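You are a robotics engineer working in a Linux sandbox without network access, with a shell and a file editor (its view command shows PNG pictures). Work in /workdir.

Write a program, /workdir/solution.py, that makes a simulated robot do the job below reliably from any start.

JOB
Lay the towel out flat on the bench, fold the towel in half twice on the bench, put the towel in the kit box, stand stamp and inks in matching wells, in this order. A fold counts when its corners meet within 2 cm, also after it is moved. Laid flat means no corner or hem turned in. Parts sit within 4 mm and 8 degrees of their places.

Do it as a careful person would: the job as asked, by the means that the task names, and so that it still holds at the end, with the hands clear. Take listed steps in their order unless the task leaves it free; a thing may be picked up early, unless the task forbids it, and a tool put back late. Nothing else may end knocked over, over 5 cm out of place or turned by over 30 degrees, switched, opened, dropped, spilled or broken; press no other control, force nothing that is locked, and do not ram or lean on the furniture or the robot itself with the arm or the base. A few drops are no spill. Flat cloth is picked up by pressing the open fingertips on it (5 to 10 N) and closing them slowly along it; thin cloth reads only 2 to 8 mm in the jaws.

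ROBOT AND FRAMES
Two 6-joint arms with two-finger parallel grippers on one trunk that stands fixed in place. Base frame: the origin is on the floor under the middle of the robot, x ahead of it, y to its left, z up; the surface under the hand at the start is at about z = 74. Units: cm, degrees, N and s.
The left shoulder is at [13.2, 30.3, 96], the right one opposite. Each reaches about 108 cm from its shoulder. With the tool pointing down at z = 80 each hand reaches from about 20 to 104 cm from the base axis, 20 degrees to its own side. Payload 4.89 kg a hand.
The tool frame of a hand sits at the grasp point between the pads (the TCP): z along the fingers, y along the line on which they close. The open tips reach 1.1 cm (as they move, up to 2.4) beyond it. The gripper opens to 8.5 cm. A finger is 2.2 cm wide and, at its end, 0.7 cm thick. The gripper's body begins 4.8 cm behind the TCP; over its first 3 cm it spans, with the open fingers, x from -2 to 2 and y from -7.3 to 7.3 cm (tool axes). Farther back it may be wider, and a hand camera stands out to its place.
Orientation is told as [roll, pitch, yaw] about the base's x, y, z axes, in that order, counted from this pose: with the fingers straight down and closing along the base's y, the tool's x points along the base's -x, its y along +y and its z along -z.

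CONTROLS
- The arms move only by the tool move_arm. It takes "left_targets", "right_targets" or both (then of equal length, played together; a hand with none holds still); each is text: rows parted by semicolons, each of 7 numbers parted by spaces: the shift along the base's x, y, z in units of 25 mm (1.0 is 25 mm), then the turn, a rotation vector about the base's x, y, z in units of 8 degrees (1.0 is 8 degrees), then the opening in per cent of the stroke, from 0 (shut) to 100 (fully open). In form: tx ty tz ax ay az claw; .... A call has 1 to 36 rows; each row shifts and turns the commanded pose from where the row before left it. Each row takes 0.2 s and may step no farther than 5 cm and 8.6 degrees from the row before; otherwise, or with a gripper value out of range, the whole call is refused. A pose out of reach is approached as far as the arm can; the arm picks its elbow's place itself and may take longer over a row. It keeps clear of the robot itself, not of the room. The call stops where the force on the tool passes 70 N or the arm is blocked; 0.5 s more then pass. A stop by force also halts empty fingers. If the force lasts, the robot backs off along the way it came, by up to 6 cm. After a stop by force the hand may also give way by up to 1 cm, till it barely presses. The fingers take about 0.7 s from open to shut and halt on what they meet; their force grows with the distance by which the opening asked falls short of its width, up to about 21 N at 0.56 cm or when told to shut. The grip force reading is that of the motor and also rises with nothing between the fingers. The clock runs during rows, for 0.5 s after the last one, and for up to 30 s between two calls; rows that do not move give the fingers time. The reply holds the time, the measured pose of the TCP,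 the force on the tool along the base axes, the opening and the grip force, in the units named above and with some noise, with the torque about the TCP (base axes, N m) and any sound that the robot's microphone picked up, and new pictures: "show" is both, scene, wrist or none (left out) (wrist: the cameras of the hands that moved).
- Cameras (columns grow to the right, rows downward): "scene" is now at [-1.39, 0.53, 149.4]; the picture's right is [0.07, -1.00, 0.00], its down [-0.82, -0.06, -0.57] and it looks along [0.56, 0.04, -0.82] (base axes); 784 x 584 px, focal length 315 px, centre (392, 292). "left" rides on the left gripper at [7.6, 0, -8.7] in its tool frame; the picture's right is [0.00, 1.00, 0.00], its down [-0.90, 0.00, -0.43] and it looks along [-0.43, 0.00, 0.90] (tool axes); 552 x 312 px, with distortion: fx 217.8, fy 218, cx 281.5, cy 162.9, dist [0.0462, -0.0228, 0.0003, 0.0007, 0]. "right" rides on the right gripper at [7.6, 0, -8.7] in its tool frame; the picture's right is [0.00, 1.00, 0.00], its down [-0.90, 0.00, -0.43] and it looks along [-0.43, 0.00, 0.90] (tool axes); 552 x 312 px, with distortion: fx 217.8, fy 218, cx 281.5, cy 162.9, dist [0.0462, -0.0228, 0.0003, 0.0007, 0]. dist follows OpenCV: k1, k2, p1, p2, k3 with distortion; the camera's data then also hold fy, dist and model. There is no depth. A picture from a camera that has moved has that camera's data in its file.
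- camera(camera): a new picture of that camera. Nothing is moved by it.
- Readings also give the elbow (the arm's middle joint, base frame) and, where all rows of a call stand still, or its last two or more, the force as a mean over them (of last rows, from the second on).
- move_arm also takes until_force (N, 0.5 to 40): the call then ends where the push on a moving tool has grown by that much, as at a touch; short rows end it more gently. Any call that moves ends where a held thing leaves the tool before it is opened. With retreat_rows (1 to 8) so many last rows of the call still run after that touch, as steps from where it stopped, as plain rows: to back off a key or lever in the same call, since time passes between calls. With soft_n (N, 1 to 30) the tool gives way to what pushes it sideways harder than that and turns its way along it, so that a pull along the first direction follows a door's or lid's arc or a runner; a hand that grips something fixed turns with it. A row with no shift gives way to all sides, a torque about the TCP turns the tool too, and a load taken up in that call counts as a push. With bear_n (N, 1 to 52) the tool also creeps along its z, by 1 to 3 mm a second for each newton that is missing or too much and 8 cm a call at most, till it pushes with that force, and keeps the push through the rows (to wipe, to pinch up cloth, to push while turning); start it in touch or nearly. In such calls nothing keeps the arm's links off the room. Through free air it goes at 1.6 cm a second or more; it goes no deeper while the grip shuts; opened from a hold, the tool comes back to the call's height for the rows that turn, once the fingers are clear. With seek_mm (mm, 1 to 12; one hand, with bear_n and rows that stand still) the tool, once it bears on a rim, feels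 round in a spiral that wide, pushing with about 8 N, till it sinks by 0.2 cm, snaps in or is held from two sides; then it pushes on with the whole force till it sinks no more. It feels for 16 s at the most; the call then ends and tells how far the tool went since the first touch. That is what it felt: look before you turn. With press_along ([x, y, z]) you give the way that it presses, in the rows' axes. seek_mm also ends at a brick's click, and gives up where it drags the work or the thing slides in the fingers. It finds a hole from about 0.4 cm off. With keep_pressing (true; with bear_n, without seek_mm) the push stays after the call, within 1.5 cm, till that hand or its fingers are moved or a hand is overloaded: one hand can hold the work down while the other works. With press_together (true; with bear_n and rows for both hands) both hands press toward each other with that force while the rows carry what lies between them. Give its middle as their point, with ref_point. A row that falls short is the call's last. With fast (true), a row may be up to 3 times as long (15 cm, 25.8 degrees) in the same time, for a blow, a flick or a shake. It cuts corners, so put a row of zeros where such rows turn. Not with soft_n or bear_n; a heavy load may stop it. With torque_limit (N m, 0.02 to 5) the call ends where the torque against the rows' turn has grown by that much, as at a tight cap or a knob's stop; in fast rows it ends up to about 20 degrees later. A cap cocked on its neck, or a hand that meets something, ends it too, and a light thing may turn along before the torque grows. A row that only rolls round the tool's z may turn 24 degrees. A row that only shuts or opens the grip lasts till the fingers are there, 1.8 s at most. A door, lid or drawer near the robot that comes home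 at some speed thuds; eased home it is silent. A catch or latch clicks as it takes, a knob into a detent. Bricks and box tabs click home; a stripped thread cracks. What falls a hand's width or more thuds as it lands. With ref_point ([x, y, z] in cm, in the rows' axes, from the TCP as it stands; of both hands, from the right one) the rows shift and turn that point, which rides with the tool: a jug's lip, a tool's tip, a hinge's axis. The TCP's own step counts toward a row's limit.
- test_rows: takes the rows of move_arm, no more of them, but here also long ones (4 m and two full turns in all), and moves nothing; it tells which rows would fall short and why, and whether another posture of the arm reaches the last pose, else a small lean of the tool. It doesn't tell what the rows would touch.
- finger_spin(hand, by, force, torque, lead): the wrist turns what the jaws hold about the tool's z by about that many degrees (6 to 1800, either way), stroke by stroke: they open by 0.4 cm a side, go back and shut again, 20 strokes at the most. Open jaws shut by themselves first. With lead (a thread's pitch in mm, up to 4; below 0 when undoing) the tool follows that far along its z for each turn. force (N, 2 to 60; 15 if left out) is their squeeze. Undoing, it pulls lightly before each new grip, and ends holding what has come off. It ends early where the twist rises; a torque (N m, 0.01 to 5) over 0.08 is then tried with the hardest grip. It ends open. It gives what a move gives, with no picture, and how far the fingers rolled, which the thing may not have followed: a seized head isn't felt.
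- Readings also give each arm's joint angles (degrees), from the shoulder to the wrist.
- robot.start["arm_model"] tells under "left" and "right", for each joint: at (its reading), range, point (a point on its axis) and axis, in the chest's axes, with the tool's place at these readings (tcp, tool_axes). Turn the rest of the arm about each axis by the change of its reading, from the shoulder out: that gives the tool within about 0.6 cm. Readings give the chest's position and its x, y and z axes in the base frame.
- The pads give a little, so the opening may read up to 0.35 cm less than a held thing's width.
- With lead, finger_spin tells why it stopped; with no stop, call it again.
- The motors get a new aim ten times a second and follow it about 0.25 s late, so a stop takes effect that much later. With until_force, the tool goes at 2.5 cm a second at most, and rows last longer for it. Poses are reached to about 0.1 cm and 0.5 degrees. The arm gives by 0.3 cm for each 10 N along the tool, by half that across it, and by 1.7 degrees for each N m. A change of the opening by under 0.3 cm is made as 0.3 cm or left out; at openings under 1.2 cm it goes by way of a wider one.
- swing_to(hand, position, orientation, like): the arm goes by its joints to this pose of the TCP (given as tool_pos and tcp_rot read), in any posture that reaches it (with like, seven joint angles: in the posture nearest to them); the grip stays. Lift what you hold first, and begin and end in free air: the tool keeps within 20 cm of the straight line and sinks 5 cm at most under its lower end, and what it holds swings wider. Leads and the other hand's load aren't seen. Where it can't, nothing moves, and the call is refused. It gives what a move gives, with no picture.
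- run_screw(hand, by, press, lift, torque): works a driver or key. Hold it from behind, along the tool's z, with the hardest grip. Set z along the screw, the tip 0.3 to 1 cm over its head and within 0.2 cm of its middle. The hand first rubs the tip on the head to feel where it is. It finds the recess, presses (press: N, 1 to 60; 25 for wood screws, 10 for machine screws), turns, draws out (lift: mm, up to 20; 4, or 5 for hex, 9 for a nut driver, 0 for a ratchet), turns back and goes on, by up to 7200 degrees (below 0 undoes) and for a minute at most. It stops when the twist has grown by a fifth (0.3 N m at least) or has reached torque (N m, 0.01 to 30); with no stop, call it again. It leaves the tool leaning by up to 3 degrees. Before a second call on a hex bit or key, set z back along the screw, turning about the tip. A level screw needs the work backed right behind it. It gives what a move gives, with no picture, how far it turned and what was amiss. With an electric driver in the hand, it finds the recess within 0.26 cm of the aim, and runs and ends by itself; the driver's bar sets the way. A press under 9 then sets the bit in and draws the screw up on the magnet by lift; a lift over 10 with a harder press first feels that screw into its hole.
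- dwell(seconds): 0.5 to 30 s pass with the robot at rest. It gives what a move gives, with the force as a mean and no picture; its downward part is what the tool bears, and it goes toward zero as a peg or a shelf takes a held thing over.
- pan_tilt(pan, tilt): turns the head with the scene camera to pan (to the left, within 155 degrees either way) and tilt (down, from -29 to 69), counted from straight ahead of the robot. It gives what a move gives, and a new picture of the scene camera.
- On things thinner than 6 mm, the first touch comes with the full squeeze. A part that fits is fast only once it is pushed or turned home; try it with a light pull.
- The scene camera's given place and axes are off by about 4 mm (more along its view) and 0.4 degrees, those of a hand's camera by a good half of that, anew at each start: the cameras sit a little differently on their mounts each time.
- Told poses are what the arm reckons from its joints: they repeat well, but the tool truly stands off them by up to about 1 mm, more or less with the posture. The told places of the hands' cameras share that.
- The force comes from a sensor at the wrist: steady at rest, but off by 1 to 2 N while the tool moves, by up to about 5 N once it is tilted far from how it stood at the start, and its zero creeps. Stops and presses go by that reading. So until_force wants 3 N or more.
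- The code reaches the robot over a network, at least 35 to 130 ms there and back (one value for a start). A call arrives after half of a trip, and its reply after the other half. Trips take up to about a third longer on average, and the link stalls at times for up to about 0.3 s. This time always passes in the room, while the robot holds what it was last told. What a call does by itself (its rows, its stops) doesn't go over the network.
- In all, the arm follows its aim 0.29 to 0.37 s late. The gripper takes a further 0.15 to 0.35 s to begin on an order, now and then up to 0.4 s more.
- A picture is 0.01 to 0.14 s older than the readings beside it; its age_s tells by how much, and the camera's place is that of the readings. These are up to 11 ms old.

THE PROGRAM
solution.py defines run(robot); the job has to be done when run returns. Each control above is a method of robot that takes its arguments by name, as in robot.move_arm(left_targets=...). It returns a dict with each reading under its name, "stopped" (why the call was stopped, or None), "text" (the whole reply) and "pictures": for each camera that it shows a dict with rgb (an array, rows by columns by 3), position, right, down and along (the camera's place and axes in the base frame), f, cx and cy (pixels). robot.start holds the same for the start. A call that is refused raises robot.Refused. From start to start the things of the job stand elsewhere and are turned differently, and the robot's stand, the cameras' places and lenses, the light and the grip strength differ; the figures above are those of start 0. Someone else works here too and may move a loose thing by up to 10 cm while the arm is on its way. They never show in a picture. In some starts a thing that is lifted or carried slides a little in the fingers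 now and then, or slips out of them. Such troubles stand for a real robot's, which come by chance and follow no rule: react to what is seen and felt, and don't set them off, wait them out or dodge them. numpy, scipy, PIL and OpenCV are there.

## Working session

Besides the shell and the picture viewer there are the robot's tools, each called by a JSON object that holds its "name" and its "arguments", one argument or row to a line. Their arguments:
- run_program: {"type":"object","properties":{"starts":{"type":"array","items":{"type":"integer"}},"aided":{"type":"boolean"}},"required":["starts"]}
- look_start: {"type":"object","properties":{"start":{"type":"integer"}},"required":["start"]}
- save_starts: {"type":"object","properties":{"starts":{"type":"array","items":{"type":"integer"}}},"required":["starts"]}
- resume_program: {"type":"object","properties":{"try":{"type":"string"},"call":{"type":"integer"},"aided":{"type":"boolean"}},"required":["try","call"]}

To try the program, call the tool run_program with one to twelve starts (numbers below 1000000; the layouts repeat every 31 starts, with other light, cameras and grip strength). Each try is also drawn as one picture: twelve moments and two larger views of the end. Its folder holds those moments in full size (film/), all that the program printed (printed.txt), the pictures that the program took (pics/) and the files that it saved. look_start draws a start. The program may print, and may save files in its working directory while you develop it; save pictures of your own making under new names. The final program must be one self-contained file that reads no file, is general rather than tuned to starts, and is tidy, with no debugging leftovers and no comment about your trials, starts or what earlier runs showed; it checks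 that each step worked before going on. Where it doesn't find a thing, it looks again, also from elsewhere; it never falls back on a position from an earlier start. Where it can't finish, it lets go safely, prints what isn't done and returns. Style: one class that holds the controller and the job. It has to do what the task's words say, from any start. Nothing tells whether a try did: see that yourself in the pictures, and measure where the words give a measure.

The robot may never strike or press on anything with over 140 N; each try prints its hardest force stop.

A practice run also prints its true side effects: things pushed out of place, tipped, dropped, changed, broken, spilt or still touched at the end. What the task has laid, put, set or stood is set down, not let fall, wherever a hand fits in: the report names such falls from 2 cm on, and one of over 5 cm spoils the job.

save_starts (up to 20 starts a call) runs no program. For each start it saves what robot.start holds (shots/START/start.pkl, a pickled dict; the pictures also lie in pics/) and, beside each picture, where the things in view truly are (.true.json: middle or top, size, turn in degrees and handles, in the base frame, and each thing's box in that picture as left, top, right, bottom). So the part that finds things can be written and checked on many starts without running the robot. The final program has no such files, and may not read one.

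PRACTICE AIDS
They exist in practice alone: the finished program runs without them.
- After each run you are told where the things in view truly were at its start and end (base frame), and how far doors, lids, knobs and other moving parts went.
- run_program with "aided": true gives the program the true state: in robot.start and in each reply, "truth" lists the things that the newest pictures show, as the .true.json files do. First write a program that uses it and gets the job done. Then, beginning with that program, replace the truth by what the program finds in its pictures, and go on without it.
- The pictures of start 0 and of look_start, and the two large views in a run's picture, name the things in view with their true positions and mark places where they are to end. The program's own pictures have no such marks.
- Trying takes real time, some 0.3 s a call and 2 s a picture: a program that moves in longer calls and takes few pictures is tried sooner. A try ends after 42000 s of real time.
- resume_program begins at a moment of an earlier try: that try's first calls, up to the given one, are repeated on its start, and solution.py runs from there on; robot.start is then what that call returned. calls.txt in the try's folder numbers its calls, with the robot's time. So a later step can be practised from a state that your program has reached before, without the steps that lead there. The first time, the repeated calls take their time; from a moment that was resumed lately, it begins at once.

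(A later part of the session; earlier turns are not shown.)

{"name": "run_program", "arguments": {
  "starts": [0,1,3,4,7,9,12,16,17,22,26,29],
  "aided": true
}}

```text
start 0: the program ran to its end; ended at 495 s after 169 calls; force stops 0; side effects: none; picture: runs/039_start0/film.png
truly, at the start (base frame, cm): towel middle [58.6, 82.1, 76.2], its own corners [[53.9, 94.4, 74.1], [63.9, 83.2, 74.1], [48.6, 74.0, 74.4], [61.6, 92.4, 74.1]], 18% lying open; bench top [67.3, 15.5, 74.0], turned -90.0 degrees; kit box top [43.8, 23.8, 74.5], turned -90.0 degrees; dot stamp middle [47.8, -0.6, 77.6], turned -175.0 degrees; red ink pot middle [54.4, -0.1, 76.9], turned -85.0 degrees; yellow ink pot middle [41.2, -1.1, 76.9], turned -85.0 degrees; green ink pot middle [34.6, -1.6, 76.9], turned -85.0 degrees; blue ink pot middle [60.9, 0.5, 76.9], turned -85.0 degrees; ink tray middle [47.8, -0.6, 74.5], turned -85.0 degrees; kit box middle [43.8, 20.5, 75.8], turned -90.0 degrees
truly, at the end (base frame, cm): towel middle [81.3, 1.3, 74.1], its own corners [[98.2, 25.4, 74.1], [98.2, -21.5, 74.5], [63.7, -22.0, 74.1], [65.2, 22.9, 74.1]], 99% lying open; bench top [67.3, 15.5, 74.0], turned -90.0 degrees; kit box top [43.8, 23.8, 74.5], turned -90.0 degrees; dot stamp middle [47.8, -0.6, 77.6], turned -175.0 degrees; red ink pot middle [54.4, -0.1, 76.9], turned -85.0 degrees; yellow ink pot middle [41.2, -1.1, 76.9], turned -85.0 degrees; green ink pot middle [34.6, -1.6, 76.9], turned -85.0 degrees; blue ink pot middle [60.9, 0.5, 76.9], turned -85.0 degrees
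EXC self.phase else 480): raise Late()
                                                        ^^^^^^^^^^^^
<run_path>.Late

start 1: the program ran to its end; ended at 550 s after 192 calls; force stops 0; side effects: none; picture: runs/039_start1/film.png
truly, at the start (base frame, cm): towel middle [75.6, 25.4, 76.8], its own corners [[71.7, 38.5, 74.1], [82.8, 27.7, 74.1], [62.9, 14.8, 74.1], [74.1, 34.4, 78.4]], 15% lying open; bench top [82.3, -29.5, 74.0], turned -90.0 degrees; kit box top [58.8, -21.2, 74.5], turned -90.0 degrees; dot stamp middle [59.9, -47.3, 77.6], turned -177.0 degrees; red ink pot middle [66.5, -47.0, 76.9], turned -87.0 degrees; yellow ink pot middle [53.4, -47.7, 76.9], turned -87.0 degrees; green ink pot middle [46.8, -48.0, 76.9], turned -87.0 degrees; blue ink pot middle [73.1, -46.6, 76.9], turned -87.0 degrees; ink tray middle [59.9, -47.3, 74.5], turned -87.0 degrees; kit box middle [58.8, -24.5, 75.8], turned -90.0 degrees
truly, at the end (base frame, cm): towel middle [69.3, 14.6, 74.2], its own corners [[51.5, 37.3, 74.1], [57.9, -8.0, 75.2], [85.8, -8.8, 74.7], [84.9, 37.4, 74.1]], 92% lying open; dot stamp middle [59.9, -47.3, 77.6], turned -177.0 degrees; red ink pot middle [66.5, -47.0, 76.9], turned -87.0 degrees; yellow ink pot middle [53.4, -47.7, 76.9], turned -87.0 degrees; green ink pot middle [46.8, -48.0, 76.9], turned -87.0 degrees
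EXC self.phase else 480): raise Late()
                                                        ^^^^^^^^^^^^
<run_path>.Late

start 3: the program ran to its end; ended at 577 s after 211 calls; force stops 0; side effects: none; picture: runs/039_start3/film.png
truly, at the start (base frame, cm): towel middle [79.0, 38.4, 76.7], its own corners [[74.9, 51.4, 74.1], [85.2, 40.2, 74.1], [67.4, 31.9, 74.1], [78.8, 51.9, 77.3]], 17% lying open; bench top [82.3, -19.5, 74.0], turned -90.0 degrees; kit box top [58.8, -11.2, 74.5], turned -90.0 degrees; dot stamp middle [59.2, -36.7, 77.8], turned 178.0 degrees; red ink pot middle [67.3, -35.8, 76.9], turned -55.0 degrees; yellow ink pot middle [53.2, -38.3, 76.9], turned -82.0 degrees; green ink pot middle [46.7, -39.2, 76.9], turned -82.0 degrees; blue ink pot middle [72.8, -35.6, 76.9], turned -82.0 degrees; ink tray middle [59.8, -37.4, 74.5], turned -82.0 degrees; kit box middle [58.8, -14.5, 75.8], turned -90.0 degrees
truly, at the end (base frame, cm): towel middle [66.7, 28.9, 74.2], its own corners [[49.7, 6.1, 75.4], [51.8, 52.2, 74.1], [85.1, 50.1, 74.1], [83.4, 7.0, 74.5]], 94% lying open; bench top [82.3, -19.5, 74.0], turned -90.0 degrees; kit box top [58.8, -11.2, 74.5], turned -90.0 degrees; dot stamp middle [59.2, -36.7, 77.8], turned 178.0 degrees; red ink pot middle [67.3, -35.8, 76.9], turned -55.0 degrees; yellow ink pot middle [53.2, -38.3, 76.9], turned -82.0 degrees; green ink pot middle [46.7, -39.2, 76.9], turned -82.0 degrees; blue ink pot middle [72.8, -35.6, 76.9], turned -82.0 degrees; kit box middle [58.8, -14.5, 75.8], turned -90.0 degrees
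EXC self.phase else 480): raise Late()
                                                        ^^^^^^^^^^^^
<run_path>.Late

start 4: the program ran to its end; ended at 402 s after 157 calls; force stops 0; side effects: towel is still touched; picture: runs/039_start4/film.png
truly, at the start (base frame, cm): towel middle [75.1, 41.6, 76.3], its own corners [[68.3, 52.7, 74.1], [80.9, 44.3, 74.1], [68.9, 32.4, 74.1], [69.4, 52.3, 74.3]], 17% lying open; bench top [87.3, -14.5, 74.0], turned -90.0 degrees; kit box top [63.8, -6.2, 74.5], turned -90.0 degrees; dot stamp middle [68.7, -31.5, 77.6], turned -172.0 degrees; red ink pot middle [75.2, -30.6, 76.9], turned -82.0 degrees; yellow ink pot middle [62.2, -32.4, 76.9], turned -82.0 degrees; green ink pot middle [55.6, -33.3, 76.9], turned -82.0 degrees; blue ink pot middle [81.8, -29.7, 76.9], turned -82.0 degrees; ink tray middle [68.7, -31.5, 74.5], turned -82.0 degrees; kit box middle [63.8, -9.5, 75.8], turned -90.0 degrees
truly, at the end (base frame, cm): towel middle [63.4, 32.7, 78.2], its own corners [[75.5, 10.2, 74.1], [76.6, 56.0, 74.1], [61.6, 53.8, 89.0], [60.0, 11.3, 89.1]], 53% lying open; bench top [87.3, -14.5, 74.0], turned -90.0 degrees; kit box top [63.8, -6.2, 74.5], turned -90.0 degrees; blue ink pot middle [81.8, -29.7, 76.9], turned -82.0 degrees; kit box middle [63.8, -9.5, 75.8], turned -90.0 degrees
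EXC tip
    same.hem = tip.hem
               ^^^^^^^
AttributeError: 'types.SimpleNamespace' object has no attribute 'hem'

start 7: the program ran to its end; ended at 482 s after 180 calls; force stops 0; side effects: none; picture: runs/039_start7/film.png
truly, at the start (base frame, cm): towel middle [60.6, 33.3, 76.6], its own corners [[58.7, 46.6, 74.1], [66.7, 32.7, 74.1], [50.8, 26.0, 74.1], [65.0, 42.7, 76.1]], 16% lying open; bench top [77.3, -24.5, 74.0], turned -90.0 degrees; kit box top [53.8, -16.2, 74.5], turned -90.0 degrees; dot stamp middle [56.8, -43.5, 77.6], turned -176.0 degrees; red ink pot middle [63.4, -43.1, 76.9], turned -86.0 degrees; yellow ink pot middle [50.3, -44.0, 76.9], turned -86.0 degrees; green ink pot middle [43.7, -44.4, 76.9], turned -86.0 degrees; blue ink pot middle [70.0, -42.6, 76.9], turned -86.0 degrees; ink tray middle [56.8, -43.5, 74.5], turned -86.0 degrees; kit box middle [53.8, -19.5, 75.8], turned -90.0 degrees; yellow t-shirt middle [72.0, -82.5, 76.2], its own corners (two of the hem, then the upper outer ends) [[67.0, -84.8, 74.3], [72.4, -81.9, 74.2], [75.3, -88.7, 74.1], [67.6, -71.0, 74.1]], the middle of its top edge [76.6, -79.0, 74.2], 22% lying open
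truly, at the end (base frame, cm): towel middle [58.9, 27.6, 74.8], its own corners [[61.5, 50.3, 74.1], [71.7, 21.9, 74.8], [55.4, 0.2, 75.2], [66.5, 36.8, 74.1]], 36% lying open; bench top [77.3, -24.5, 74.0], turned -90.0 degrees; kit box top [53.7, -16.6, 74.5], turned -90.0 degrees; dot stamp middle [56.8, -43.5, 77.6], turned -176.0 degrees; red ink pot middle [63.4, -43.1, 76.9], turned -86.0 degrees; yellow ink pot middle [50.3, -44.0, 76.9], turned -86.0 degrees; green ink pot middle [43.7, -44.4, 76.9], turned -86.0 degrees; blue ink pot middle [70.0, -42.6, 76.9], turned -86.0 degrees; kit box middle [53.8, -19.9, 75.8], turned -90.0 degrees; ink tray middle [56.8, -43.5, 74.5], turned -86.0 degrees
EXC self.phase else 480): raise Late()
                                                        ^^^^^^^^^^^^
<run_path>.Late

start 9: the program ran to its end; ended at 354 s after 152 calls; force stops 0; side effects: towel is still touched; picture: runs/039_start9/film.png
truly, at the start (base frame, cm): towel middle [85.5, 32.2, 76.3], its own corners [[83.5, 45.6, 74.1], [91.1, 31.8, 74.1], [71.7, 26.9, 74.1], [89.0, 45.1, 74.7]], 20% lying open; bench top [92.3, -29.5, 74.0], turned -90.0 degrees; kit box top [68.8, -21.2, 74.5], turned -90.0 degrees; dot stamp middle [72.2, -46.4, 77.6], turned -174.0 degrees; red ink pot middle [78.7, -45.6, 76.9], turned -84.0 degrees; yellow ink pot middle [65.6, -47.1, 76.9], turned -84.0 degrees; green ink pot middle [59.1, -47.8, 76.9], turned -84.0 degrees; blue ink pot middle [85.3, -44.9, 76.9], turned -84.0 degrees; kit box middle [68.8, -24.5, 75.8], turned -90.0 degrees; ink tray middle [72.2, -46.4, 74.5], turned -84.0 degrees
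truly, at the end (base frame, cm): towel middle [68.4, 21.4, 78.0], its own corners [[66.4, 0.8, 89.2], [65.1, 42.6, 88.8], [80.6, 44.6, 74.4], [80.7, -0.3, 74.4]], 53% lying open; bench top [92.3, -29.5, 74.0], turned -90.0 degrees; kit box top [68.7, -21.4, 74.5], turned -90.0 degrees; yellow ink pot middle [65.6, -47.1, 76.9], turned -84.0 degrees; green ink pot middle [59.1, -47.8, 76.9], turned -84.0 degrees; kit box middle [68.8, -24.7, 75.8], turned -90.0 degrees
EXC tip
    same.hem = tip.hem
               ^^^^^^^
AttributeError: 'types.SimpleNamespace' object has no attribute 'hem'

start 12: the program ran to its end; ended at 265 s after 124 calls; force stops 0; side effects: towel is still touched; picture: runs/039_start12/film.png
truly, at the start (base frame, cm): towel middle [57.1, 67.9, 76.3], its own corners [[51.2, 80.2, 74.1], [62.8, 69.7, 74.1], [49.2, 58.2, 74.5], [58.3, 79.4, 75.4]], 19% lying open; bench top [62.3, 10.5, 74.0], turned -90.0 degrees; kit box top [38.8, 18.8, 74.5], turned -90.0 degrees; dot stamp middle [40.7, -8.0, 77.6], turned -177.0 degrees; red ink pot middle [47.3, -7.6, 76.9], turned -87.0 degrees; yellow ink pot middle [34.1, -8.3, 76.9], turned -87.0 degrees; green ink pot middle [27.5, -8.6, 76.9], turned -87.0 degrees; blue ink pot middle [53.9, -7.3, 76.9], turned -87.0 degrees; kit box middle [38.8, 15.5, 75.8], turned -90.0 degrees; ink tray middle [40.7, -8.0, 74.5], turned -87.0 degrees
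truly, at the end (base frame, cm): towel middle [69.2, 22.9, 78.1], its own corners [[65.4, 3.9, 88.4], [67.0, 44.7, 88.1], [83.5, 44.7, 75.0], [78.2, -1.1, 74.1]], 52% lying open; bench top [62.3, 10.5, 74.0], turned -90.0 degrees; kit box top [38.8, 18.8, 74.5], turned -90.0 degrees; dot stamp middle [40.7, -8.0, 77.6], turned -177.0 degrees; red ink pot middle [47.3, -7.6, 76.9], turned -87.0 degrees; yellow ink pot middle [34.1, -8.3, 76.9], turned -87.0 degrees; green ink pot middle [27.5, -8.6, 76.9], turned -87.0 degrees; blue ink pot middle [53.9, -7.3, 76.9], turned -87.0 degrees; ink tray middle [40.7, -8.0, 74.5], turned -87.0 degrees; kit box middle [38.8, 15.5, 75.8], turned -90.0 degrees
EXC tip
    same.hem = tip.hem
               ^^^^^^^
AttributeError: 'types.SimpleNamespace' object has no attribute 'hem'

start 16: the program ran to its end; ended at 337 s after 149 calls; force stops 0; side effects: towel is still touched; picture: runs/039_start16/film.png
truly, at the start (base frame, cm): towel middle [68.4, 85.1, 77.0], its own corners [[62.0, 96.3, 74.1], [74.4, 87.3, 74.1], [59.4, 74.8, 74.1], [69.8, 95.5, 79.1]], 14% lying open; bench top [72.3, 20.5, 74.0], turned -90.0 degrees; kit box top [48.8, 28.8, 74.5], turned -90.0 degrees; dot stamp middle [53.6, 0.7, 77.6], turned 176.0 degrees; red ink pot middle [60.2, 0.2, 76.9], turned -94.0 degrees; yellow ink pot middle [47.0, 1.2, 76.9], turned -94.0 degrees; green ink pot middle [40.4, 1.6, 76.9], turned -94.0 degrees; blue ink pot middle [66.8, -0.2, 76.9], turned -94.0 degrees; ink tray middle [53.6, 0.7, 74.5], turned -94.0 degrees; kit box middle [48.8, 25.5, 75.8], turned -90.0 degrees
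truly, at the end (base frame, cm): towel middle [80.9, 7.9, 78.7], its own corners [[76.5, 27.1, 88.3], [79.6, -14.1, 88.8], [95.1, -13.3, 75.3], [89.5, 31.8, 75.2]], 50% lying open; bench top [72.3, 20.5, 74.0], turned -90.0 degrees; kit box top [48.8, 28.8, 74.5], turned -90.0 degrees; dot stamp middle [53.6, 0.7, 77.6], turned 176.0 degrees; red ink pot middle [60.2, 0.2, 76.9], turned -94.0 degrees; yellow ink pot middle [47.0, 1.2, 76.9], turned -94.0 degrees; green ink pot middle [40.4, 1.6, 76.9], turned -94.0 degrees; blue ink pot middle [66.8, -0.2, 76.9], turned -94.0 degrees; yellow t-shirt middle [67.0, -37.5, 76.2], its own corners (two of the hem, then the upper outer ends) [[61.9, -39.8, 74.3], [67.4, -36.9, 74.2], [70.2, -43.7, 74.1], [62.6, -26.0, 74.1]], the middle of its top edge [71.5, -34.0, 74.2], 22% lying open; kit box middle [48.8, 25.5, 75.8], turned -90.0 degrees; ink tray middle [53.6, 0.7, 74.5], turned -94.0 degrees
EXC tip
    same.hem = tip.hem
               ^^^^^^^
AttributeError: 'types.SimpleNamespace' object has no attribute 'hem'

start 17: the program ran to its end; ended at 606 s after 165 calls; force stops 0; side effects: none; picture: runs/039_start17/film.png
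truly, at the start (base frame, cm): towel middle [94.3, 36.6, 76.5], its own corners [[89.0, 48.9, 74.2], [100.1, 38.1, 74.1], [84.3, 32.8, 74.1], [95.1, 47.9, 77.5]], 19% lying open; bench top [102.3, -19.5, 74.0], turned -90.0 degrees; kit box top [78.8, -11.2, 74.5], turned -90.0 degrees; dot stamp middle [82.3, -36.9, 77.6], turned 173.0 degrees; red ink pot middle [88.9, -37.7, 76.9], turned -97.0 degrees; yellow ink pot middle [75.8, -36.0, 76.9], turned -97.0 degrees; green ink pot middle [69.3, -35.2, 76.9], turned -97.0 degrees; blue ink pot middle [95.2, -37.4, 76.9], turned -163.0 degrees; ink tray middle [82.3, -36.9, 74.5], turned -97.0 degrees; kit box middle [78.8, -14.5, 75.8], turned -90.0 degrees
truly, at the end (base frame, cm): towel middle [85.6, 27.7, 74.1], its own corners [[97.5, 4.7, 76.2], [105.5, 46.0, 74.1], [73.4, 54.5, 74.2], [65.1, 7.9, 74.1]], 97% lying open; bench top [102.3, -19.5, 74.0], turned -90.0 degrees; kit box top [78.8, -11.2, 74.5], turned -90.0 degrees; red ink pot middle [88.9, -37.7, 76.9], turned -97.0 degrees; blue ink pot middle [95.2, -37.4, 76.9], turned -163.0 degrees; kit box middle [78.8, -14.5, 75.8], turned -90.0 degrees; ink tray middle [82.3, -36.9, 74.5], turned -97.0 degrees
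EXC self.phase else 480): raise Late()
                                                        ^^^^^^^^^^^^
<run_path>.Late

start 22: the program ran to its end; ended at 560 s after 227 calls; force stops 0; side effects: none; picture: runs/039_start22/film.png
truly, at the start (base frame, cm): towel middle [74.1, 66.5, 76.9], its own corners [[65.5, 76.5, 74.1], [79.3, 69.9, 74.2], [66.8, 53.8, 74.1], [70.6, 76.8, 79.0]], 16% lying open; bench top [77.3, 10.5, 74.0], turned -90.0 degrees; kit box top [53.8, 18.8, 74.5], turned -90.0 degrees; dot stamp middle [54.7, -8.7, 77.6], turned 175.0 degrees; red ink pot middle [61.3, -9.2, 76.9], turned -95.0 degrees; yellow ink pot middle [48.2, -8.1, 76.9], turned -95.0 degrees; green ink pot middle [41.6, -7.6, 76.9], turned -95.0 degrees; blue ink pot middle [66.9, -8.7, 76.9], turned -12.0 degrees; ink tray middle [54.7, -8.7, 74.5], turned -95.0 degrees; kit box middle [53.8, 15.5, 75.8], turned -90.0 degrees
truly, at the end (base frame, cm): towel middle [91.1, -0.3, 74.1], its own corners [[107.6, 22.7, 75.3], [106.8, -22.5, 75.2], [77.3, -23.8, 74.1], [77.9, 23.5, 74.1]], 93% lying open; bench top [77.3, 10.5, 74.0], turned -90.0 degrees; kit box top [53.8, 18.8, 74.5], turned -90.0 degrees; dot stamp middle [54.7, -8.7, 77.6], turned 175.0 degrees; red ink pot middle [61.3, -9.2, 76.9], turned -95.0 degrees; yellow ink pot middle [48.2, -8.1, 76.9], turned -95.0 degrees; green ink pot middle [41.6, -7.6, 76.9], turned -95.0 degrees; blue ink pot middle [66.9, -8.7, 76.9], turned -12.0 degrees
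EXC self.phase else 480): raise Late()
                                                        ^^^^^^^^^^^^
<run_path>.Late

start 26: the program ran to its end; ended at 403 s after 181 calls; force stops 0; side effects: towel is still touched; picture: runs/039_start26/film.png
truly, at the start (base frame, cm): towel middle [58.1, 37.4, 76.6], its own corners [[52.1, 49.3, 74.1], [64.3, 38.7, 74.1], [48.5, 27.5, 74.1], [56.6, 47.9, 75.9]], 17% lying open; bench top [72.3, -19.5, 74.0], turned -90.0 degrees; kit box top [48.8, -11.2, 74.5], turned -90.0 degrees; dot stamp middle [50.6, -39.1, 77.6], turned 180.0 degrees; red ink pot middle [57.2, -39.1, 76.9], turned -90.0 degrees; yellow ink pot middle [43.7, -40.0, 76.9], turned 153.0 degrees; green ink pot middle [37.4, -39.0, 76.9], turned -90.0 degrees; blue ink pot middle [63.8, -39.1, 76.9], turned -90.0 degrees; ink tray middle [50.6, -39.1, 74.5], turned -90.0 degrees; kit box middle [48.8, -14.5, 75.8], turned -90.0 degrees; yellow t-shirt middle [67.0, -77.5, 76.2], its own corners (two of the hem, then the upper outer ends) [[61.9, -79.8, 74.3], [67.4, -76.9, 74.2], [70.2, -83.7, 74.1], [62.6, -66.0, 74.1]], the middle of its top edge [71.5, -74.0, 74.2], 22% lying open
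truly, at the end (base frame, cm): towel middle [69.2, 29.0, 78.3], its own corners [[63.1, 8.5, 90.5], [70.6, 49.5, 89.1], [85.2, 49.7, 74.5], [77.6, 3.8, 74.5]], 52% lying open; bench top [72.3, -19.5, 74.0], turned -90.0 degrees; kit box top [48.8, -11.2, 74.5], turned -90.0 degrees; dot stamp middle [50.6, -39.1, 77.6], turned 180.0 degrees; red ink pot middle [57.2, -39.1, 76.9], turned -90.0 degrees; yellow ink pot middle [43.7, -40.0, 76.9], turned 153.0 degrees; green ink pot middle [37.4, -39.0, 76.9], turned -90.0 degrees; kit box middle [48.8, -14.5, 75.8], turned -90.0 degrees
EXC tip
    same.hem = tip.hem
               ^^^^^^^
AttributeError: 'types.SimpleNamespace' object has no attribute 'hem'

start 29: the program ran to its end; ended at 278 s after 126 calls; force stops 0; side effects: towel is still touched; picture: runs/039_start29/film.png
truly, at the start (base frame, cm): towel middle [75.5, 8.5, 76.5], its own corners [[66.1, 18.9, 74.1], [80.6, 13.0, 74.1], [66.6, -3.4, 74.1], [73.0, 19.3, 76.6]], 18% lying open; bench top [87.3, -54.5, 74.0], turned -90.0 degrees; kit box top [63.8, -46.2, 74.5], turned -90.0 degrees; dot stamp middle [68.6, -71.1, 77.6], turned -175.0 degrees; red ink pot middle [76.4, -71.1, 76.9], turned -84.0 degrees; yellow ink pot middle [62.0, -71.6, 76.9], turned -85.0 degrees; green ink pot middle [55.4, -72.2, 76.9], turned -85.0 degrees; blue ink pot middle [81.7, -70.1, 76.9], turned -85.0 degrees; kit box middle [63.8, -49.5, 75.8], turned -90.0 degrees; ink tray middle [68.6, -71.1, 74.5], turned -85.0 degrees
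truly, at the end (base frame, cm): towel middle [65.9, -5.9, 77.8], its own corners [[77.9, 17.0, 75.2], [78.2, -29.4, 74.2], [61.8, -28.1, 88.1], [62.5, 15.0, 89.0]], 55% lying open; bench top [87.3, -54.5, 74.0], turned -90.0 degrees; kit box top [63.8, -46.2, 74.5], turned -90.0 degrees; kit box middle [63.8, -49.5, 75.8], turned -90.0 degrees
EXC tip
    same.hem = tip.hem
               ^^^^^^^
AttributeError: 'types.SimpleNamespace' object has no attribute 'hem'
```

```bash
cd /workdir && cat > tmp/e.py <<'E'
import sys; sys.path.insert(0,'dev'); from ed import *
sub('40_towel_see.py',"out=self.unit(aside + ahead),","out=self.unit(aside + ahead), hem=None,")
E
grep -c "aside + ahead), hem=None" src/40_towel_see.py || python3 tmp/e.py; ls runs/039_start0/pics | wc -l; for s in 0 1 3; do echo == $s; grep -h ">> \(CORN scan\|SCOOP\|spread\|pinch\|FLAT\|span\|trail\|put_down\|slide\|.*FAILED\)" runs/039_start$s/log.txt | cut -c4-150 | sed 's/ lean.*sw -\?[0-9]* r w/ r w/; s/ lean.*//; s/  */ /g'; done
```

```text
0
98
== 0
pinch 17 l w 0.29 c2 [0. 0.5 0.9]
trail done 25
pinch 35 l w 0.23 c3 [ 0.1 -0.5 0. ] r w 0.36 c2 [ 0.1 -1.2 -0.2]
span 40.9
spread 44 side -1 way -1
SCOOP 46 49 l [65.9,23.8] 133 2.4 r [64.5,-21.5] -135 2.4 passes 2
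CORN scan 55 [[0.7,-0.2,0.0,0.7],[1.2,0.8,0.0,1.1],[-0.3,-1.7,0.0,0.0],[-3.3,3.2,0.0,1.1]]
SCOOP 55 61 l [89.6,26.3] 89 2.7 r [75.1,-23.1] -89 2.3 passes None
SCOOP 61 67 l [76.9,26.0] 89 2.1 r [89.0,-23.4] -89 3.1 passes None
SCOOP 67 71 l [65.9,23.8] 131 1.1 r [96.9,-20.0] -38 1.1 passes None
CORN scan 81 [[-0.1,-0.1,0.0,0.0],[0.6,0.3,0.0,0.7],[-0.2,0.6,0.4,0.1],[-2.4,3.5,0.1,1.3]]
pinch 89 l w 0.29 c3 [-0. -0.1 0.1] r w 0.23 c2 [ 0.3 -0.4 -0.6]
span 41.7
spread 97 side -1 way 1
SCOOP 99 102 l [100.3,23.6] 44 2.4 r [100.2,-23.9] -46 2.4 passes 2
CORN scan 110 [[1.0,1.8,0.9,1.5],[-0.1,0.3,0.0,0.3],[-0.1,2.2,0.0,2.0],[3.4,0.8,1.9,2.2]]
SCOOP 110 115 l [100.2,23.6] 53 1.5 r [66.4,-14.7] -179 1.6 passes None
SCOOP 115 120 r [66.6,-23.0] -119 2.0 passes None
SCOOP 120 125 r [100.3,-23.4] -61 2.2 passes None
CORN scan 133 [[0.9,1.8,0.9,1.4],[-0.1,0.0,0.0,0.2],[0.2,1.8,0.0,1.8],[2.3,0.4,1.9,1.9]]
pinch 141 l w 0.29 c3 [0.1 2. 1.1] r w 0.2 c2 [ 0.1 -0.5 2.3]
span 37.6
spread 149 side 1 way -1
slide done 156
SCOOP 160 163 l [64.1,24.3] 136 2.4 r [64.6,-22.0] -135 2.4 passes 2
 j.phase=''; shape=j.lay_flat(); log('>> FLAT',j.n,round(j.state['time']),'side',j.held_side(shape))
== 1
pinch 17 l w 0.3 c2 [0.1 0.2 2.5]
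trail done 23
pinch 33 l w 0.0 c0 [-0. 0.2 -0.1] r w 0.27 c2 [ 0.1 -0.5 3.5]
pinch 43 l w 0.27 c0 [-0. -0.4 0.6]
span 38.1
spread 53 side 1 way -1
pinch 63 l w 0.23 c0 [1.4 5.1 0.4] r w 0.19 c1 [ 0.1 0.2 -0. ]
span 52.7
spread 74 side 1 way -1
pinch 86 l w 0.15 c0 [-0. 0.1 0.1] r w 0.19 c1 [ 0.1 -0.1 2.2]
pinch 96 l w 0.19 c0 [ 0. -0.3 2. ]
span 39.0
spread 105 side 1 way -1
pinch 116 l w 0.19 c0 [ 0. -0.2 0. ] r w 0.27 c1 [0.1 0.8 1.1]
span 38.0
spread 124 side -1 way 1
pinch 134 l w 0.15 c3 [ 0. -0.1 0.7] r w 0.19 c2 [ 1.4 0.2 -1. ]
pinch 144 l w 0.23 c3 [0.1 0.2 2. ]
span 41.4
spread 152 side -1 way 1
SCOOP 154 157 l [85.5,42.8] 46 2.4 r [86.9,-3.1] -45 2.4 passes 2
CORN scan 163 [[1.0,0.6,0.0,1.4],[0.3,0.9,0.0,1.1],[3.7,-2.6,1.1,2.0],[-0.1,0.0,0.7,0.1]]
SCOOP 163 168 l [85.8,42.8] 42 1.4 r [52.7,3.9] -176 1.1 passes None
SCOOP 168 173 l [74.4,44.2] 91 1.3 r [53.8,-1.1] -151 2.0 passes None
SCOOP 173 179 l [61.9,44.9] 91 2.0 r [70.1,-4.0] -94 4.1 passes None
SCOOP 179 185 l [50.6,42.4] 150 1.1 r [70.3,-4.0] -94 4.1 passes None
 j.phase=''; shape=j.lay_flat(); log('>> FLAT',j.n,round(j.state['time']),'side',j.held_side(shape))
== 3
pinch 17 l w 0.0 c0 [ 0.3 0.5 -0.1]
pinch 27 l w 0.28 c0 [ 0. -0.1 1.6]
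trail done 33
pinch 43 l w 0.2 c1 [0.1 2.3 0.9] r w 0.17 c0 [ 0. -1. 1.7]
span 40.1
spread 52 side 1 way -1
pinch 65 l w 0.28 c1 [0.1 1.2 1.6] r w 0.17 c0 [ 0. 0.1 -0.1]
span 37.7
spread 73 side -1 way 1
pinch 83 l w 0.25 c2 [-1. 2.6 -0.8] r w 0.28 c3 [0.1 0. 1.3]
span 36.5
spread 91 side -1 way 1
pinch 101 l w 0.25 c2 [ 0.3 -2.6 -1.2] r w 0.25 c3 [ 0. -0.8 1.5]
span 36.1
spread 109 side 1 way -1
pinch 119 l w 0.17 c1 [-1.9 -2.2 -0.9] r w 0.25 c0 [-0. 0. -0.]
span 39.3
spread 129 side 1 way -1
draw_out FAILED at 133 the towel is not where it was
put_down done 137
pinch 147 l w 0.28 c2 [0. 0. 0.1] r w 0.2 c3 [ 0. -0.8 1.6]
span 38.9
spread 157 side 1 way -1
pinch 167 l w 0.17 c2 [1.2 1.1 1.4] r w 0.25 c3 [0.1 0.4 1.6]
span 40.0
spread 175 side -1 way 1
SCOOP 177 180 l [82.6,49.1] 43 2.4 r [83.5,5.8] -43 2.4 passes 2
CORN scan 186 [[-1.9,0.3,0.0,0.2],[-0.8,1.3,0.0,1.2],[1.4,1.1,1.4,1.8],[1.3,0.3,0.7,1.5]]
SCOOP 186 191 l [71.5,52.4] 88 1.5 r [48.3,5.3] -136 1.8 passes None
SCOOP 191 196 l [50.8,51.6] 156 1.2 r [71.7,4.2] -89 1.4 passes None
SCOOP 196 201 l [49.2,46.4] 177 1.6 r [83.2,5.9] -59 1.5 passes None
SCOOP 201 205 l [84.3,39.9] 0 1.0 passes None
 j.phase=''; shape=j.lay_flat(); log('>> FLAT',j.n,round(j.state['time']),'side',j.held_side(shape))
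```

```bash
cd /workdir && cat dev/seq.py; rm -f tmp/a.png; python3 dev/seq.py 039_start0:50:400 039_start1:50:400; ls -la tmp/a.png
```

```text
# seq.py RUN first last : sheet of top views with the action that followed
import sys,glob,re,cv2,numpy as np
T=[]
for spec in sys.argv[1:]:
    run,a,b=(spec.split(':')+['0','9999'])[:3] if spec.count(':')==0 else spec.split(':')
    acts={}; n=None
    for l in open(f'runs/{run}/log.txt'):
        w=l.split()
        if l.startswith('>> SEEN'): n=int(w[2]); acts[n]=[]
        elif n and l.startswith('>> pinch'):
            acts[n].append(' '.join(f'{h}{x} d{np.linalg.norm(np.array(v.split(),float)):.0f}' for h,x,v in re.findall(r'([lr]) w ([\d.]+) c\d \[([^\]]*)\]',l)))
        elif n and l.startswith('>>') and w[1] not in('GAP','BOX','w','CORN','scan'): acts[n].append(' '.join(x for x in w[1:] if x not in('done','at') and not x.isdigit())[:36])
    for n in acts:
        if int(a)<=n<=int(b):
            im=cv2.resize(cv2.imread(f'runs/{run}/v{n:03d}.png')[20:-20],(250,222),interpolation=cv2.INTER_AREA)
            for i,s in enumerate([f'{run[9:]}/{n}']+acts[n][:4]): cv2.putText(im,s,(2,11+12*i),0,.4,(0,0,0) if i else (0,0,255))
            T.append(im)
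c=7; T+=[T[0]*0]*(-len(T)%c); cv2.imwrite('tmp/a.png',np.vstack([np.hstack(T[i:i+c]) for i in range(0,len(T),c)]))
-rw-r--r-- 1 agent agent 947525 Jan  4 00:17 tmp/a.png
```

View /workdir/tmp/a.png

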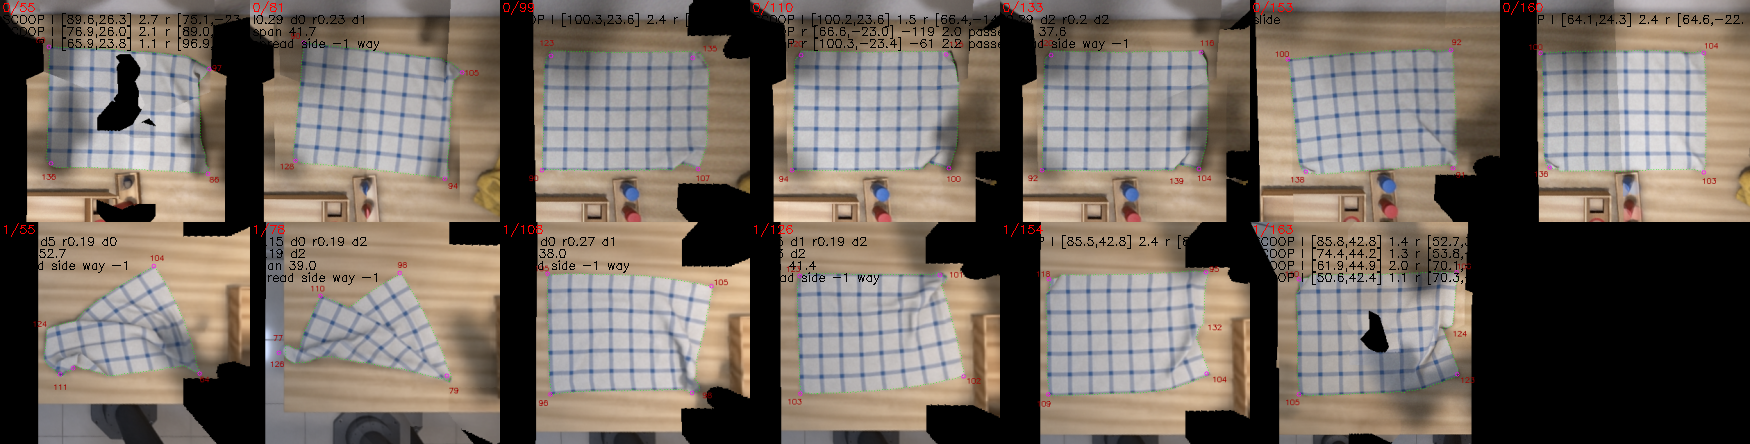

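```bash
cd /workdir && sed -i "s/not in('GAP','BOX','w','CORN','scan')/not in('GAP','BOX','w','CORN','scan','SCOOP','spread')/" dev/seq.py && awk '$1>=116 && $1<=124' runs/039_start1/log.txt | grep -v "^>>" | cut -c1-260; awk '$1>=141 && $1<=146' runs/039_start0/log.txt | grep -v "^>>" | cut -c1-260; rm tmp/a.png; python3 dev/seq.py 039_start3:50:400 039_start22:50:400 039_start17:50:400
```

```text
116 t306 r1212 take/pinch/lift  l[53.4,38.5,75.3,-127.1,1.8,-0.9] F[-0.1,-0.2,-0.6] w0.19 r[54.2,1.1,75.5,108.9,2.1,0.7] F[0.0,0.8,-0.5] w0.27 
117 t310 r1236 lay_flat/spread/carry  l[68.0,33.8,112.4,-90.0,0.2,-0.1] F[-0.4,-0.3,-0.7] w0.19 r[68.0,-2.2,112.4,90.2,-0.4,-0.0] F[0.1,1.2,-0.2] w0.27 
118 t313 r1253 lay_flat/spread/tauten  l[68.0,37.2,112.3,-90.0,0.2,-0.2] F[-0.2,-1.8,-0.3] w0.19 r[68.0,-2.0,112.4,90.2,-0.4,0.1] F[0.1,2.3,-0.3] w0.27 stopped in row 11 (left hand): the force on the tool changed by as much as was asked; the 
119 t317 r1269 lay_flat/spread/carry  l[47.5,38.0,107.8,-90.0,-0.3,-0.0] F[0.1,-0.4,-0.2] w0.19 r[47.4,-0.1,107.6,90.2,0.2,0.2] F[0.3,0.7,-0.3] w0.27 
120 t322 r1304 lay_flat/spread/carry  l[83.0,38.0,75.0,-51.4,-27.3,-21.8] F[-0.1,0.8,1.9] w0.19 r[83.0,-0.1,75.1,72.6,-18.4,18.8] F[-0.9,0.4,2.6] w0.27 
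121 t324 r1311 release_corners/release/set_jaws  l[83.0,38.1,75.0,-51.4,-27.3,-21.8] F[0.0,0.7,1.9] w1.6 r[83.0,-0.0,75.0,72.6,-18.4,18.8] F[-1.0,0.5,0.0] w1.56 
122 t326 r1319 spread/release_corners/release  l[85.8,40.2,82.0,-51.3,0.0,-0.2] F[0.2,-0.3,-0.3] w1.6 r[86.4,-1.1,82.0,72.6,-0.0,0.2] F[-0.1,0.6,-0.5] w1.56 
123 t328 r1320 release/shake_off/set_jaws  l[85.7,40.2,82.0,-51.3,-0.0,-0.1] F[0.2,-0.2,-0.4] w8.47 r[86.4,-1.1,82.0,72.6,-0.0,0.2] F[0.3,0.5,-0.4] w8.51 
124 t330 r1321 release/shake_off/lift  l[85.7,40.3,87.0,-51.3,-0.0,-0.1] F[-0.2,-0.5,-0.5] w8.47 r[86.4,-1.1,87.1,72.6,0.2,0.3] F[0.2,0.5,-0.2] w8.51 
141 t427 r1084 take/pinch/lift  l[98.1,19.3,75.5,-62.8,8.2,-20.3] F[-1.4,0.3,0.8] w0.29 r[98.3,-18.6,75.3,63.3,8.0,20.5] F[-0.9,-0.6,-1.7] w0.2 
142 t431 r1108 lay_flat/spread/carry  l[82.0,16.2,112.4,-90.1,0.9,-0.4] F[-0.8,0.4,0.5] w0.29 r[82.0,-20.1,112.4,90.0,0.0,0.0] F[-0.4,-0.1,-1.1] w0.2 
143 t434 r1123 lay_flat/spread/tauten  l[82.0,18.8,112.4,-90.1,0.9,-0.6] F[-1.1,-1.8,0.1] w0.29 r[82.0,-19.9,112.4,90.0,0.0,0.1] F[-0.4,2.1,-1.0] w0.2 stopped in row 9 (left hand): the force on the tool changed by as much as was asked; the c
144 t437 r1146 lay_flat/spread/carry  l[104.4,19.8,107.7,-90.0,37.9,-8.2] F[-1.5,-0.3,0.3] w0.29 r[105.3,-17.8,107.7,90.3,38.5,9.8] F[-1.3,-0.3,-3.5] w0.2 
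145 t443 r1182 lay_flat/spread/carry  l[67.0,19.7,75.0,-117.3,17.6,-9.2] F[-0.7,0.5,-0.1] w0.29 r[67.0,-17.8,75.1,116.3,31.7,15.7] F[0.3,-0.5,-1.9] w0.2 
146 t444 r1189 release_corners/release/set_jaws  l[67.0,19.7,75.0,-117.3,17.6,-9.2] F[-1.0,0.3,0.0] w1.6 r[67.0,-17.8,75.1,116.3,31.7,15.7] F[0.1,-0.3,-2.5] w1.6 
```

View /workdir/tmp/a.png

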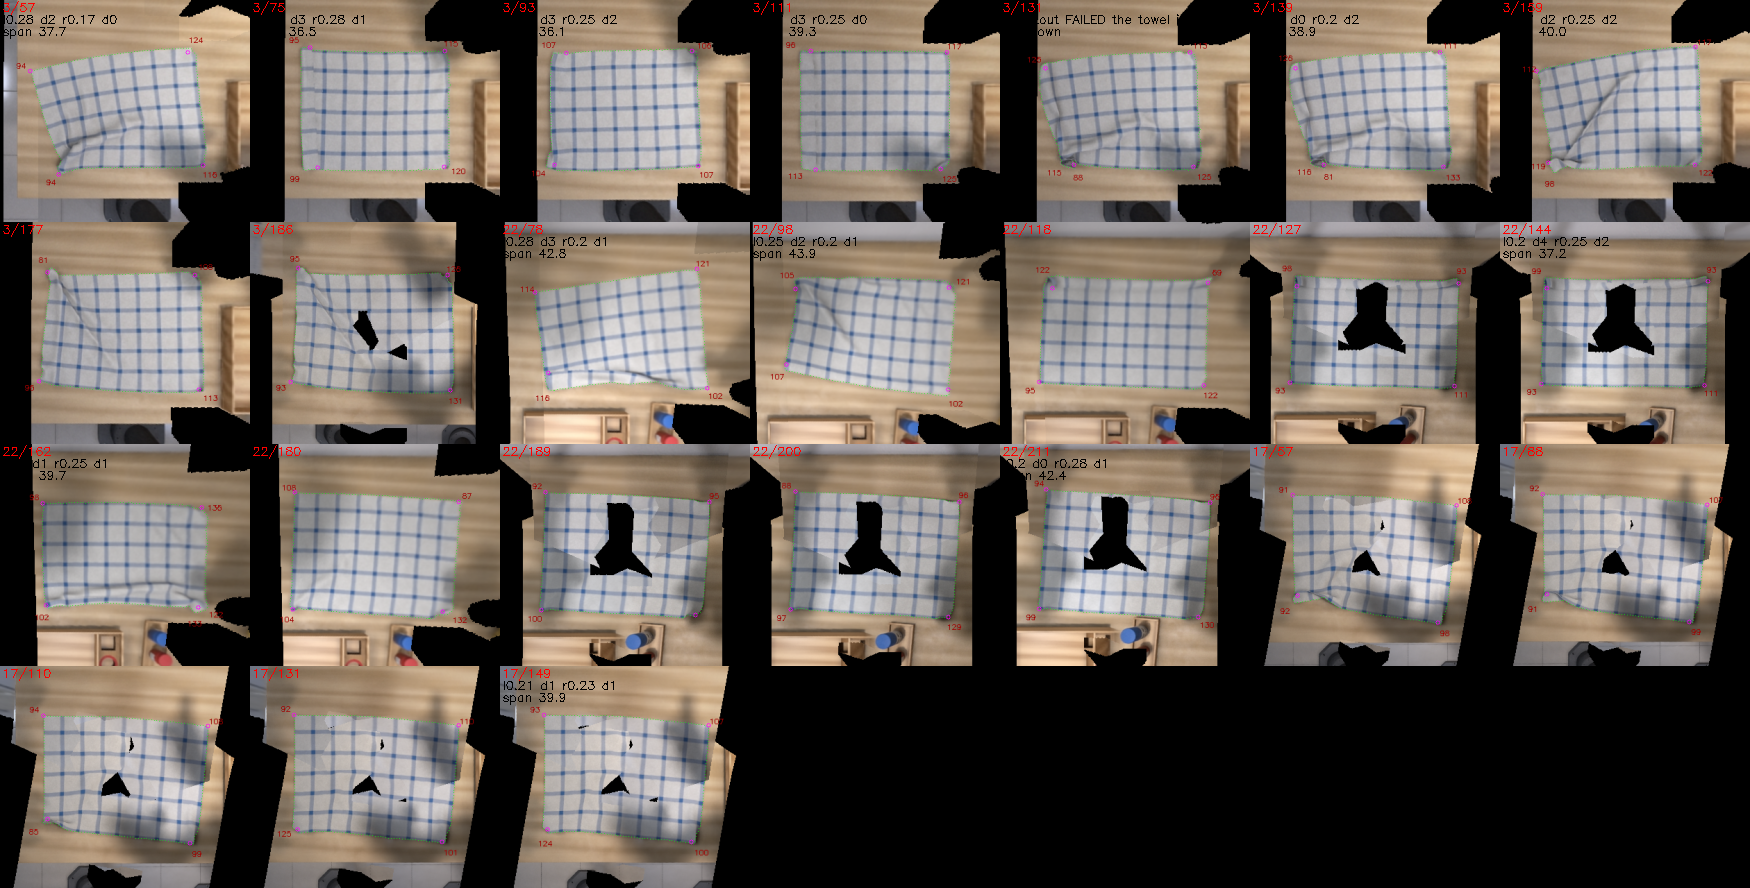

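```bash
cd /workdir && for s in 4 9 12 16 26 29; do echo == $s; grep -h ">> \(CORN scan\|spread\|pinch\|FLAT\|span\|.*FAILED\)" runs/039_start$s/log.txt | cut -c4-150 | sed 's/ lean.*sw -\?[0-9]* r w/ r w/; s/ lean.*//; s/  */ /g; s/CORN scan/C/; s/pinch/p/; s/spread/S/' | tr '\n' '|'; echo; done; rm tmp/a.png; python3 dev/seq.py 039_start{4,9,12,16,26,29}:40:400
```

```text
== 4
p 17 l w 0.32 c2 [ 0.3 -3.8 -1.2]|p 31 l w 0.32 c0 [ 1.9 2.4 -0.4]|p 47 l w 0.16 c2 [-0.1 0.5 0.3] r w 0.24 c0 [-5.6 -4.5 -0.2]|span 52.3|S 56 side -1 way -1|p 69 l w 0.28 c1 [0.1 0.3 0.3] r w 0.32 c0 [ 0. -6.7 2.8]|span 40.8|S 78 side 1 way -1|p 89 l w 0.24 c1 [ 0. -2.2 0.7] r w 0.24 c0 [ 2.9 0.5 -1.3]|span 44.4|S 98 side -1 way -1|p 108 l w 0.16 c2 [0.1 0.3 0.3] r w 0.2 c3 [ 0.1 -0.9 -0.2]|span 44.4|S 118 side 1 way -1|C 131 [[-0.1,-0.4,0.0,0.4],[-0.5,-0.2,0.4,0.4],[0.8,1.5,0.8,1.0],[0.7,0.0,0.0,0.9]]|C 143 [[0.0,-0.4,0.0,0.4],[-0.6,-0.2,0.4,0.4],[0.4,1.3,0.9,0.9],[0.7,0.0,0.0,1.0]]|FLAT 143 376 side -1|p 151 l w 0.16 c2 [0. 0.2 1.1] r w 0.24 c3 [0.1 0.3 1.2]|span 41.9|
== 9
p 17 l w 0.13 c0 [-0.1 -0.7 -0.1]|p 27 l w 0.21 c0 [ 0.1 -0.4 2.3]|p 43 l w 0.16 c2 [0. 0.1 0.5] r w 0.23 c0 [0. 0.1 0. ]|span 54.3|S 51 side -1 way -1|p 63 l w 0.21 c2 [0.1 2.1 2.1] r w 0.21 c3 [ 0.1 -1. -0.6]|span 39.3|S 73 side 1 way -1|p 86 l w 0.29 c2 [ 0.9 0.5 -1.1] r w 0.29 c3 [0.2 0.5 1.3]|span 41.2|S 95 side -1 way -1|p 108 l w 0.16 c1 [ 0. -0.3 0.5] r w 0.21 c0 [ 0. -1.2 -0.2]|span 43.8|S 118 side 1 way -1|C 138 [[0.6,0.7,0.3,0.8],[0.9,-0.3,0.4,0.8],[0.3,-0.2,0.7,0.1],[1.4,0.2,0.2,0.5]]|FLAT 138 329 side -1|p 146 l w 0.23 c1 [0.1 0.1 0.8] r w 0.16 c0 [ 0.1 -0.6 1.2]|span 42.0|
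== 12
p 17 l w 0.0 c0 [0.1 0.6 0. ]|p 27 l w 0.27 c0 [ 0.1 -1.1 0.1]|p 44 l w 0.0 c2 [ 2.1 -0.2 -1.1] r w 0.19 c0 [0. 1.2 2.6]|p 54 l w 0.24 c2 [0. 0.6 0.2]|span 50.5|S 62 side -1 way -1|p 74 l w 0.16 c1 [ 0.1 -0.4 1.1] r w 0.27 c0 [0. 1.6 0.2]|span 41.4|S 82 side 1 way -1|C 95 [[0.8,0.6,1.1,1.1],[0.6,-0.6,0.0,0.6],[0.6,0.8,1.4,0.3],[0.2,0.5,0.0,0.5]]|C 110 [[0.6,0.4,0.9,0.8],[0.6,-0.6,0.0,0.5],[0.6,0.8,1.4,0.2],[0.2,0.5,0.0,0.5]]|FLAT 110 238 side -1|p 118 l w 0.19 c1 [0.1 0.1 0.1] r w 0.27 c0 [-0.1 -1. 0.3]|span 41.7|
== 16
p 21 l w 0.26 c2 [0.1 1.1 1.5]|p 40 l w 0.16 c0 [-0. -0. 0.1] r w 0.19 c2 [-0. -1.3 1.1]|S FAILED at 41 the towel slipped from a hand|p 61 l w 0.19 c0 [ 0.1 -0.7 -0.3] r w 0.32 c2 [ 0.1 -0.4 2.2]|span 57.1|S 71 side -1 way -1|p 83 l w 0.0 c0 [-0.6 1.4 -0.1] r w 0.19 c1 [ 0. -0.8 -0.6]|p 93 l w 0.48 c0 [ 0.1 -0.4 1.7]|span 39.8|S 101 side 1 way -1|C 114 [[1.1,0.3,1.3,1.2],[-1.1,1.4,0.0,0.5],[0.6,1.3,0.7,0.8],[0.9,0.4,1.3,1.1]]|C 125 [[0.9,0.2,1.1,1.0],[-1.1,1.4,0.0,0.5],[0.6,1.1,0.7,0.7],[0.8,0.4,1.2,0.9]]|C 135 [[0.9,0.2,1.1,1.0],[-1.0,1.4,0.0,0.6],[0.6,1.1,0.7,0.8],[0.8,0.4,1.2,0.9]]|FLAT 135 311 side -1|p 143 l w 0.26 c0 [0.1 0.6 0.2] r w 0.26 c1 [0.1 0.6 1. ]|span 41.3|
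== 26
p 17 l w 0.14 c0 [ 0. -1. 1.5]|p 27 l w 0.14 c0 [ 0. -1.7 0.1]|p 45 l w 0.29 c2 [-7.8 11.2 -1. ] r w 0.25 c0 [-5. 12.2 -0. ]|span 38.3|S 53 side 1 way -1|p 66 l w 0.14 c1 [ 0. -0.2 0. ] r w 0.22 c3 [-0. -0.2 1.2]|p 76 l w 0.29 c1 [ 0.1 -0.1 0.1]|span 51.3|S FAILED at 81 a hand did not get to its place|p 98 l w 0.22 c1 [-0.9 4. 1.6] r w 0.14 c0 [ 0. -0.6 -0.1]|p 108 r w 0.25 c0 [ 0.1 -0.1 0.8]|span 40.3|S 116 side 1 way -1|C 138 [[0.5,-0.1,0.3,0.7],[-0.4,0.7,1.0,0.1],[0.1,0.4,1.0,0.3],[0.0,0.6,0.3,0.5]]|C 155 [[0.5,-0.1,0.3,0.7],[-0.4,0.7,1.0,0.2],[0.1,0.5,1.0,0.3],[-0.0,0.7,0.3,0.5]]|FLAT 155 356 side -1|p 163 l w 0.29 c1 [0.1 0.4 1.1] r w 0.14 c0 [ 0. -0.5 1.2]|p 176 r w 0.22 c0 [0.1 0.1 2.8]|span 40.9|
== 29
p 17 l w 0.29 c2 [ 0. -0.1 0.1]|p 33 l w 0.32 c0 [-1. -2.6 -1.2] r w 0.25 c2 [ 0.1 -1.8 0. ]|span 41.0|S 42 side -1 way -1|p 52 l w 0.25 c0 [-2. 7.2 0.1] r w 0.15 c1 [-0. 0. 0.8]|p 62 r w 0.21 c1 [ 0.1 -1.1 1.9]|span 45.2|S 70 side 1 way -1|p 82 l w 0.25 c3 [ 0.1 -0.1 0. ] r w 0.21 c2 [0.1 0.3 1.9]|span 43.1|S 90 side 1 way -1|C 101 [[1.1,0.6,1.4,1.2],[1.4,0.3,0.8,0.7],[-0.5,0.2,0.0,0.1],[-0.1,0.5,0.1,0.6]]|C 112 [[1.0,0.4,1.1,1.1],[1.4,0.3,0.8,0.8],[-0.5,0.1,0.0,0.1],[-0.1,0.5,0.1,0.5]]|FLAT 112 254 side -1|p 120 l w 0.25 c3 [ 0.1 -0.3 1. ] r w 0.21 c2 [0.1 0. 0.1]|span 42.7|
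```

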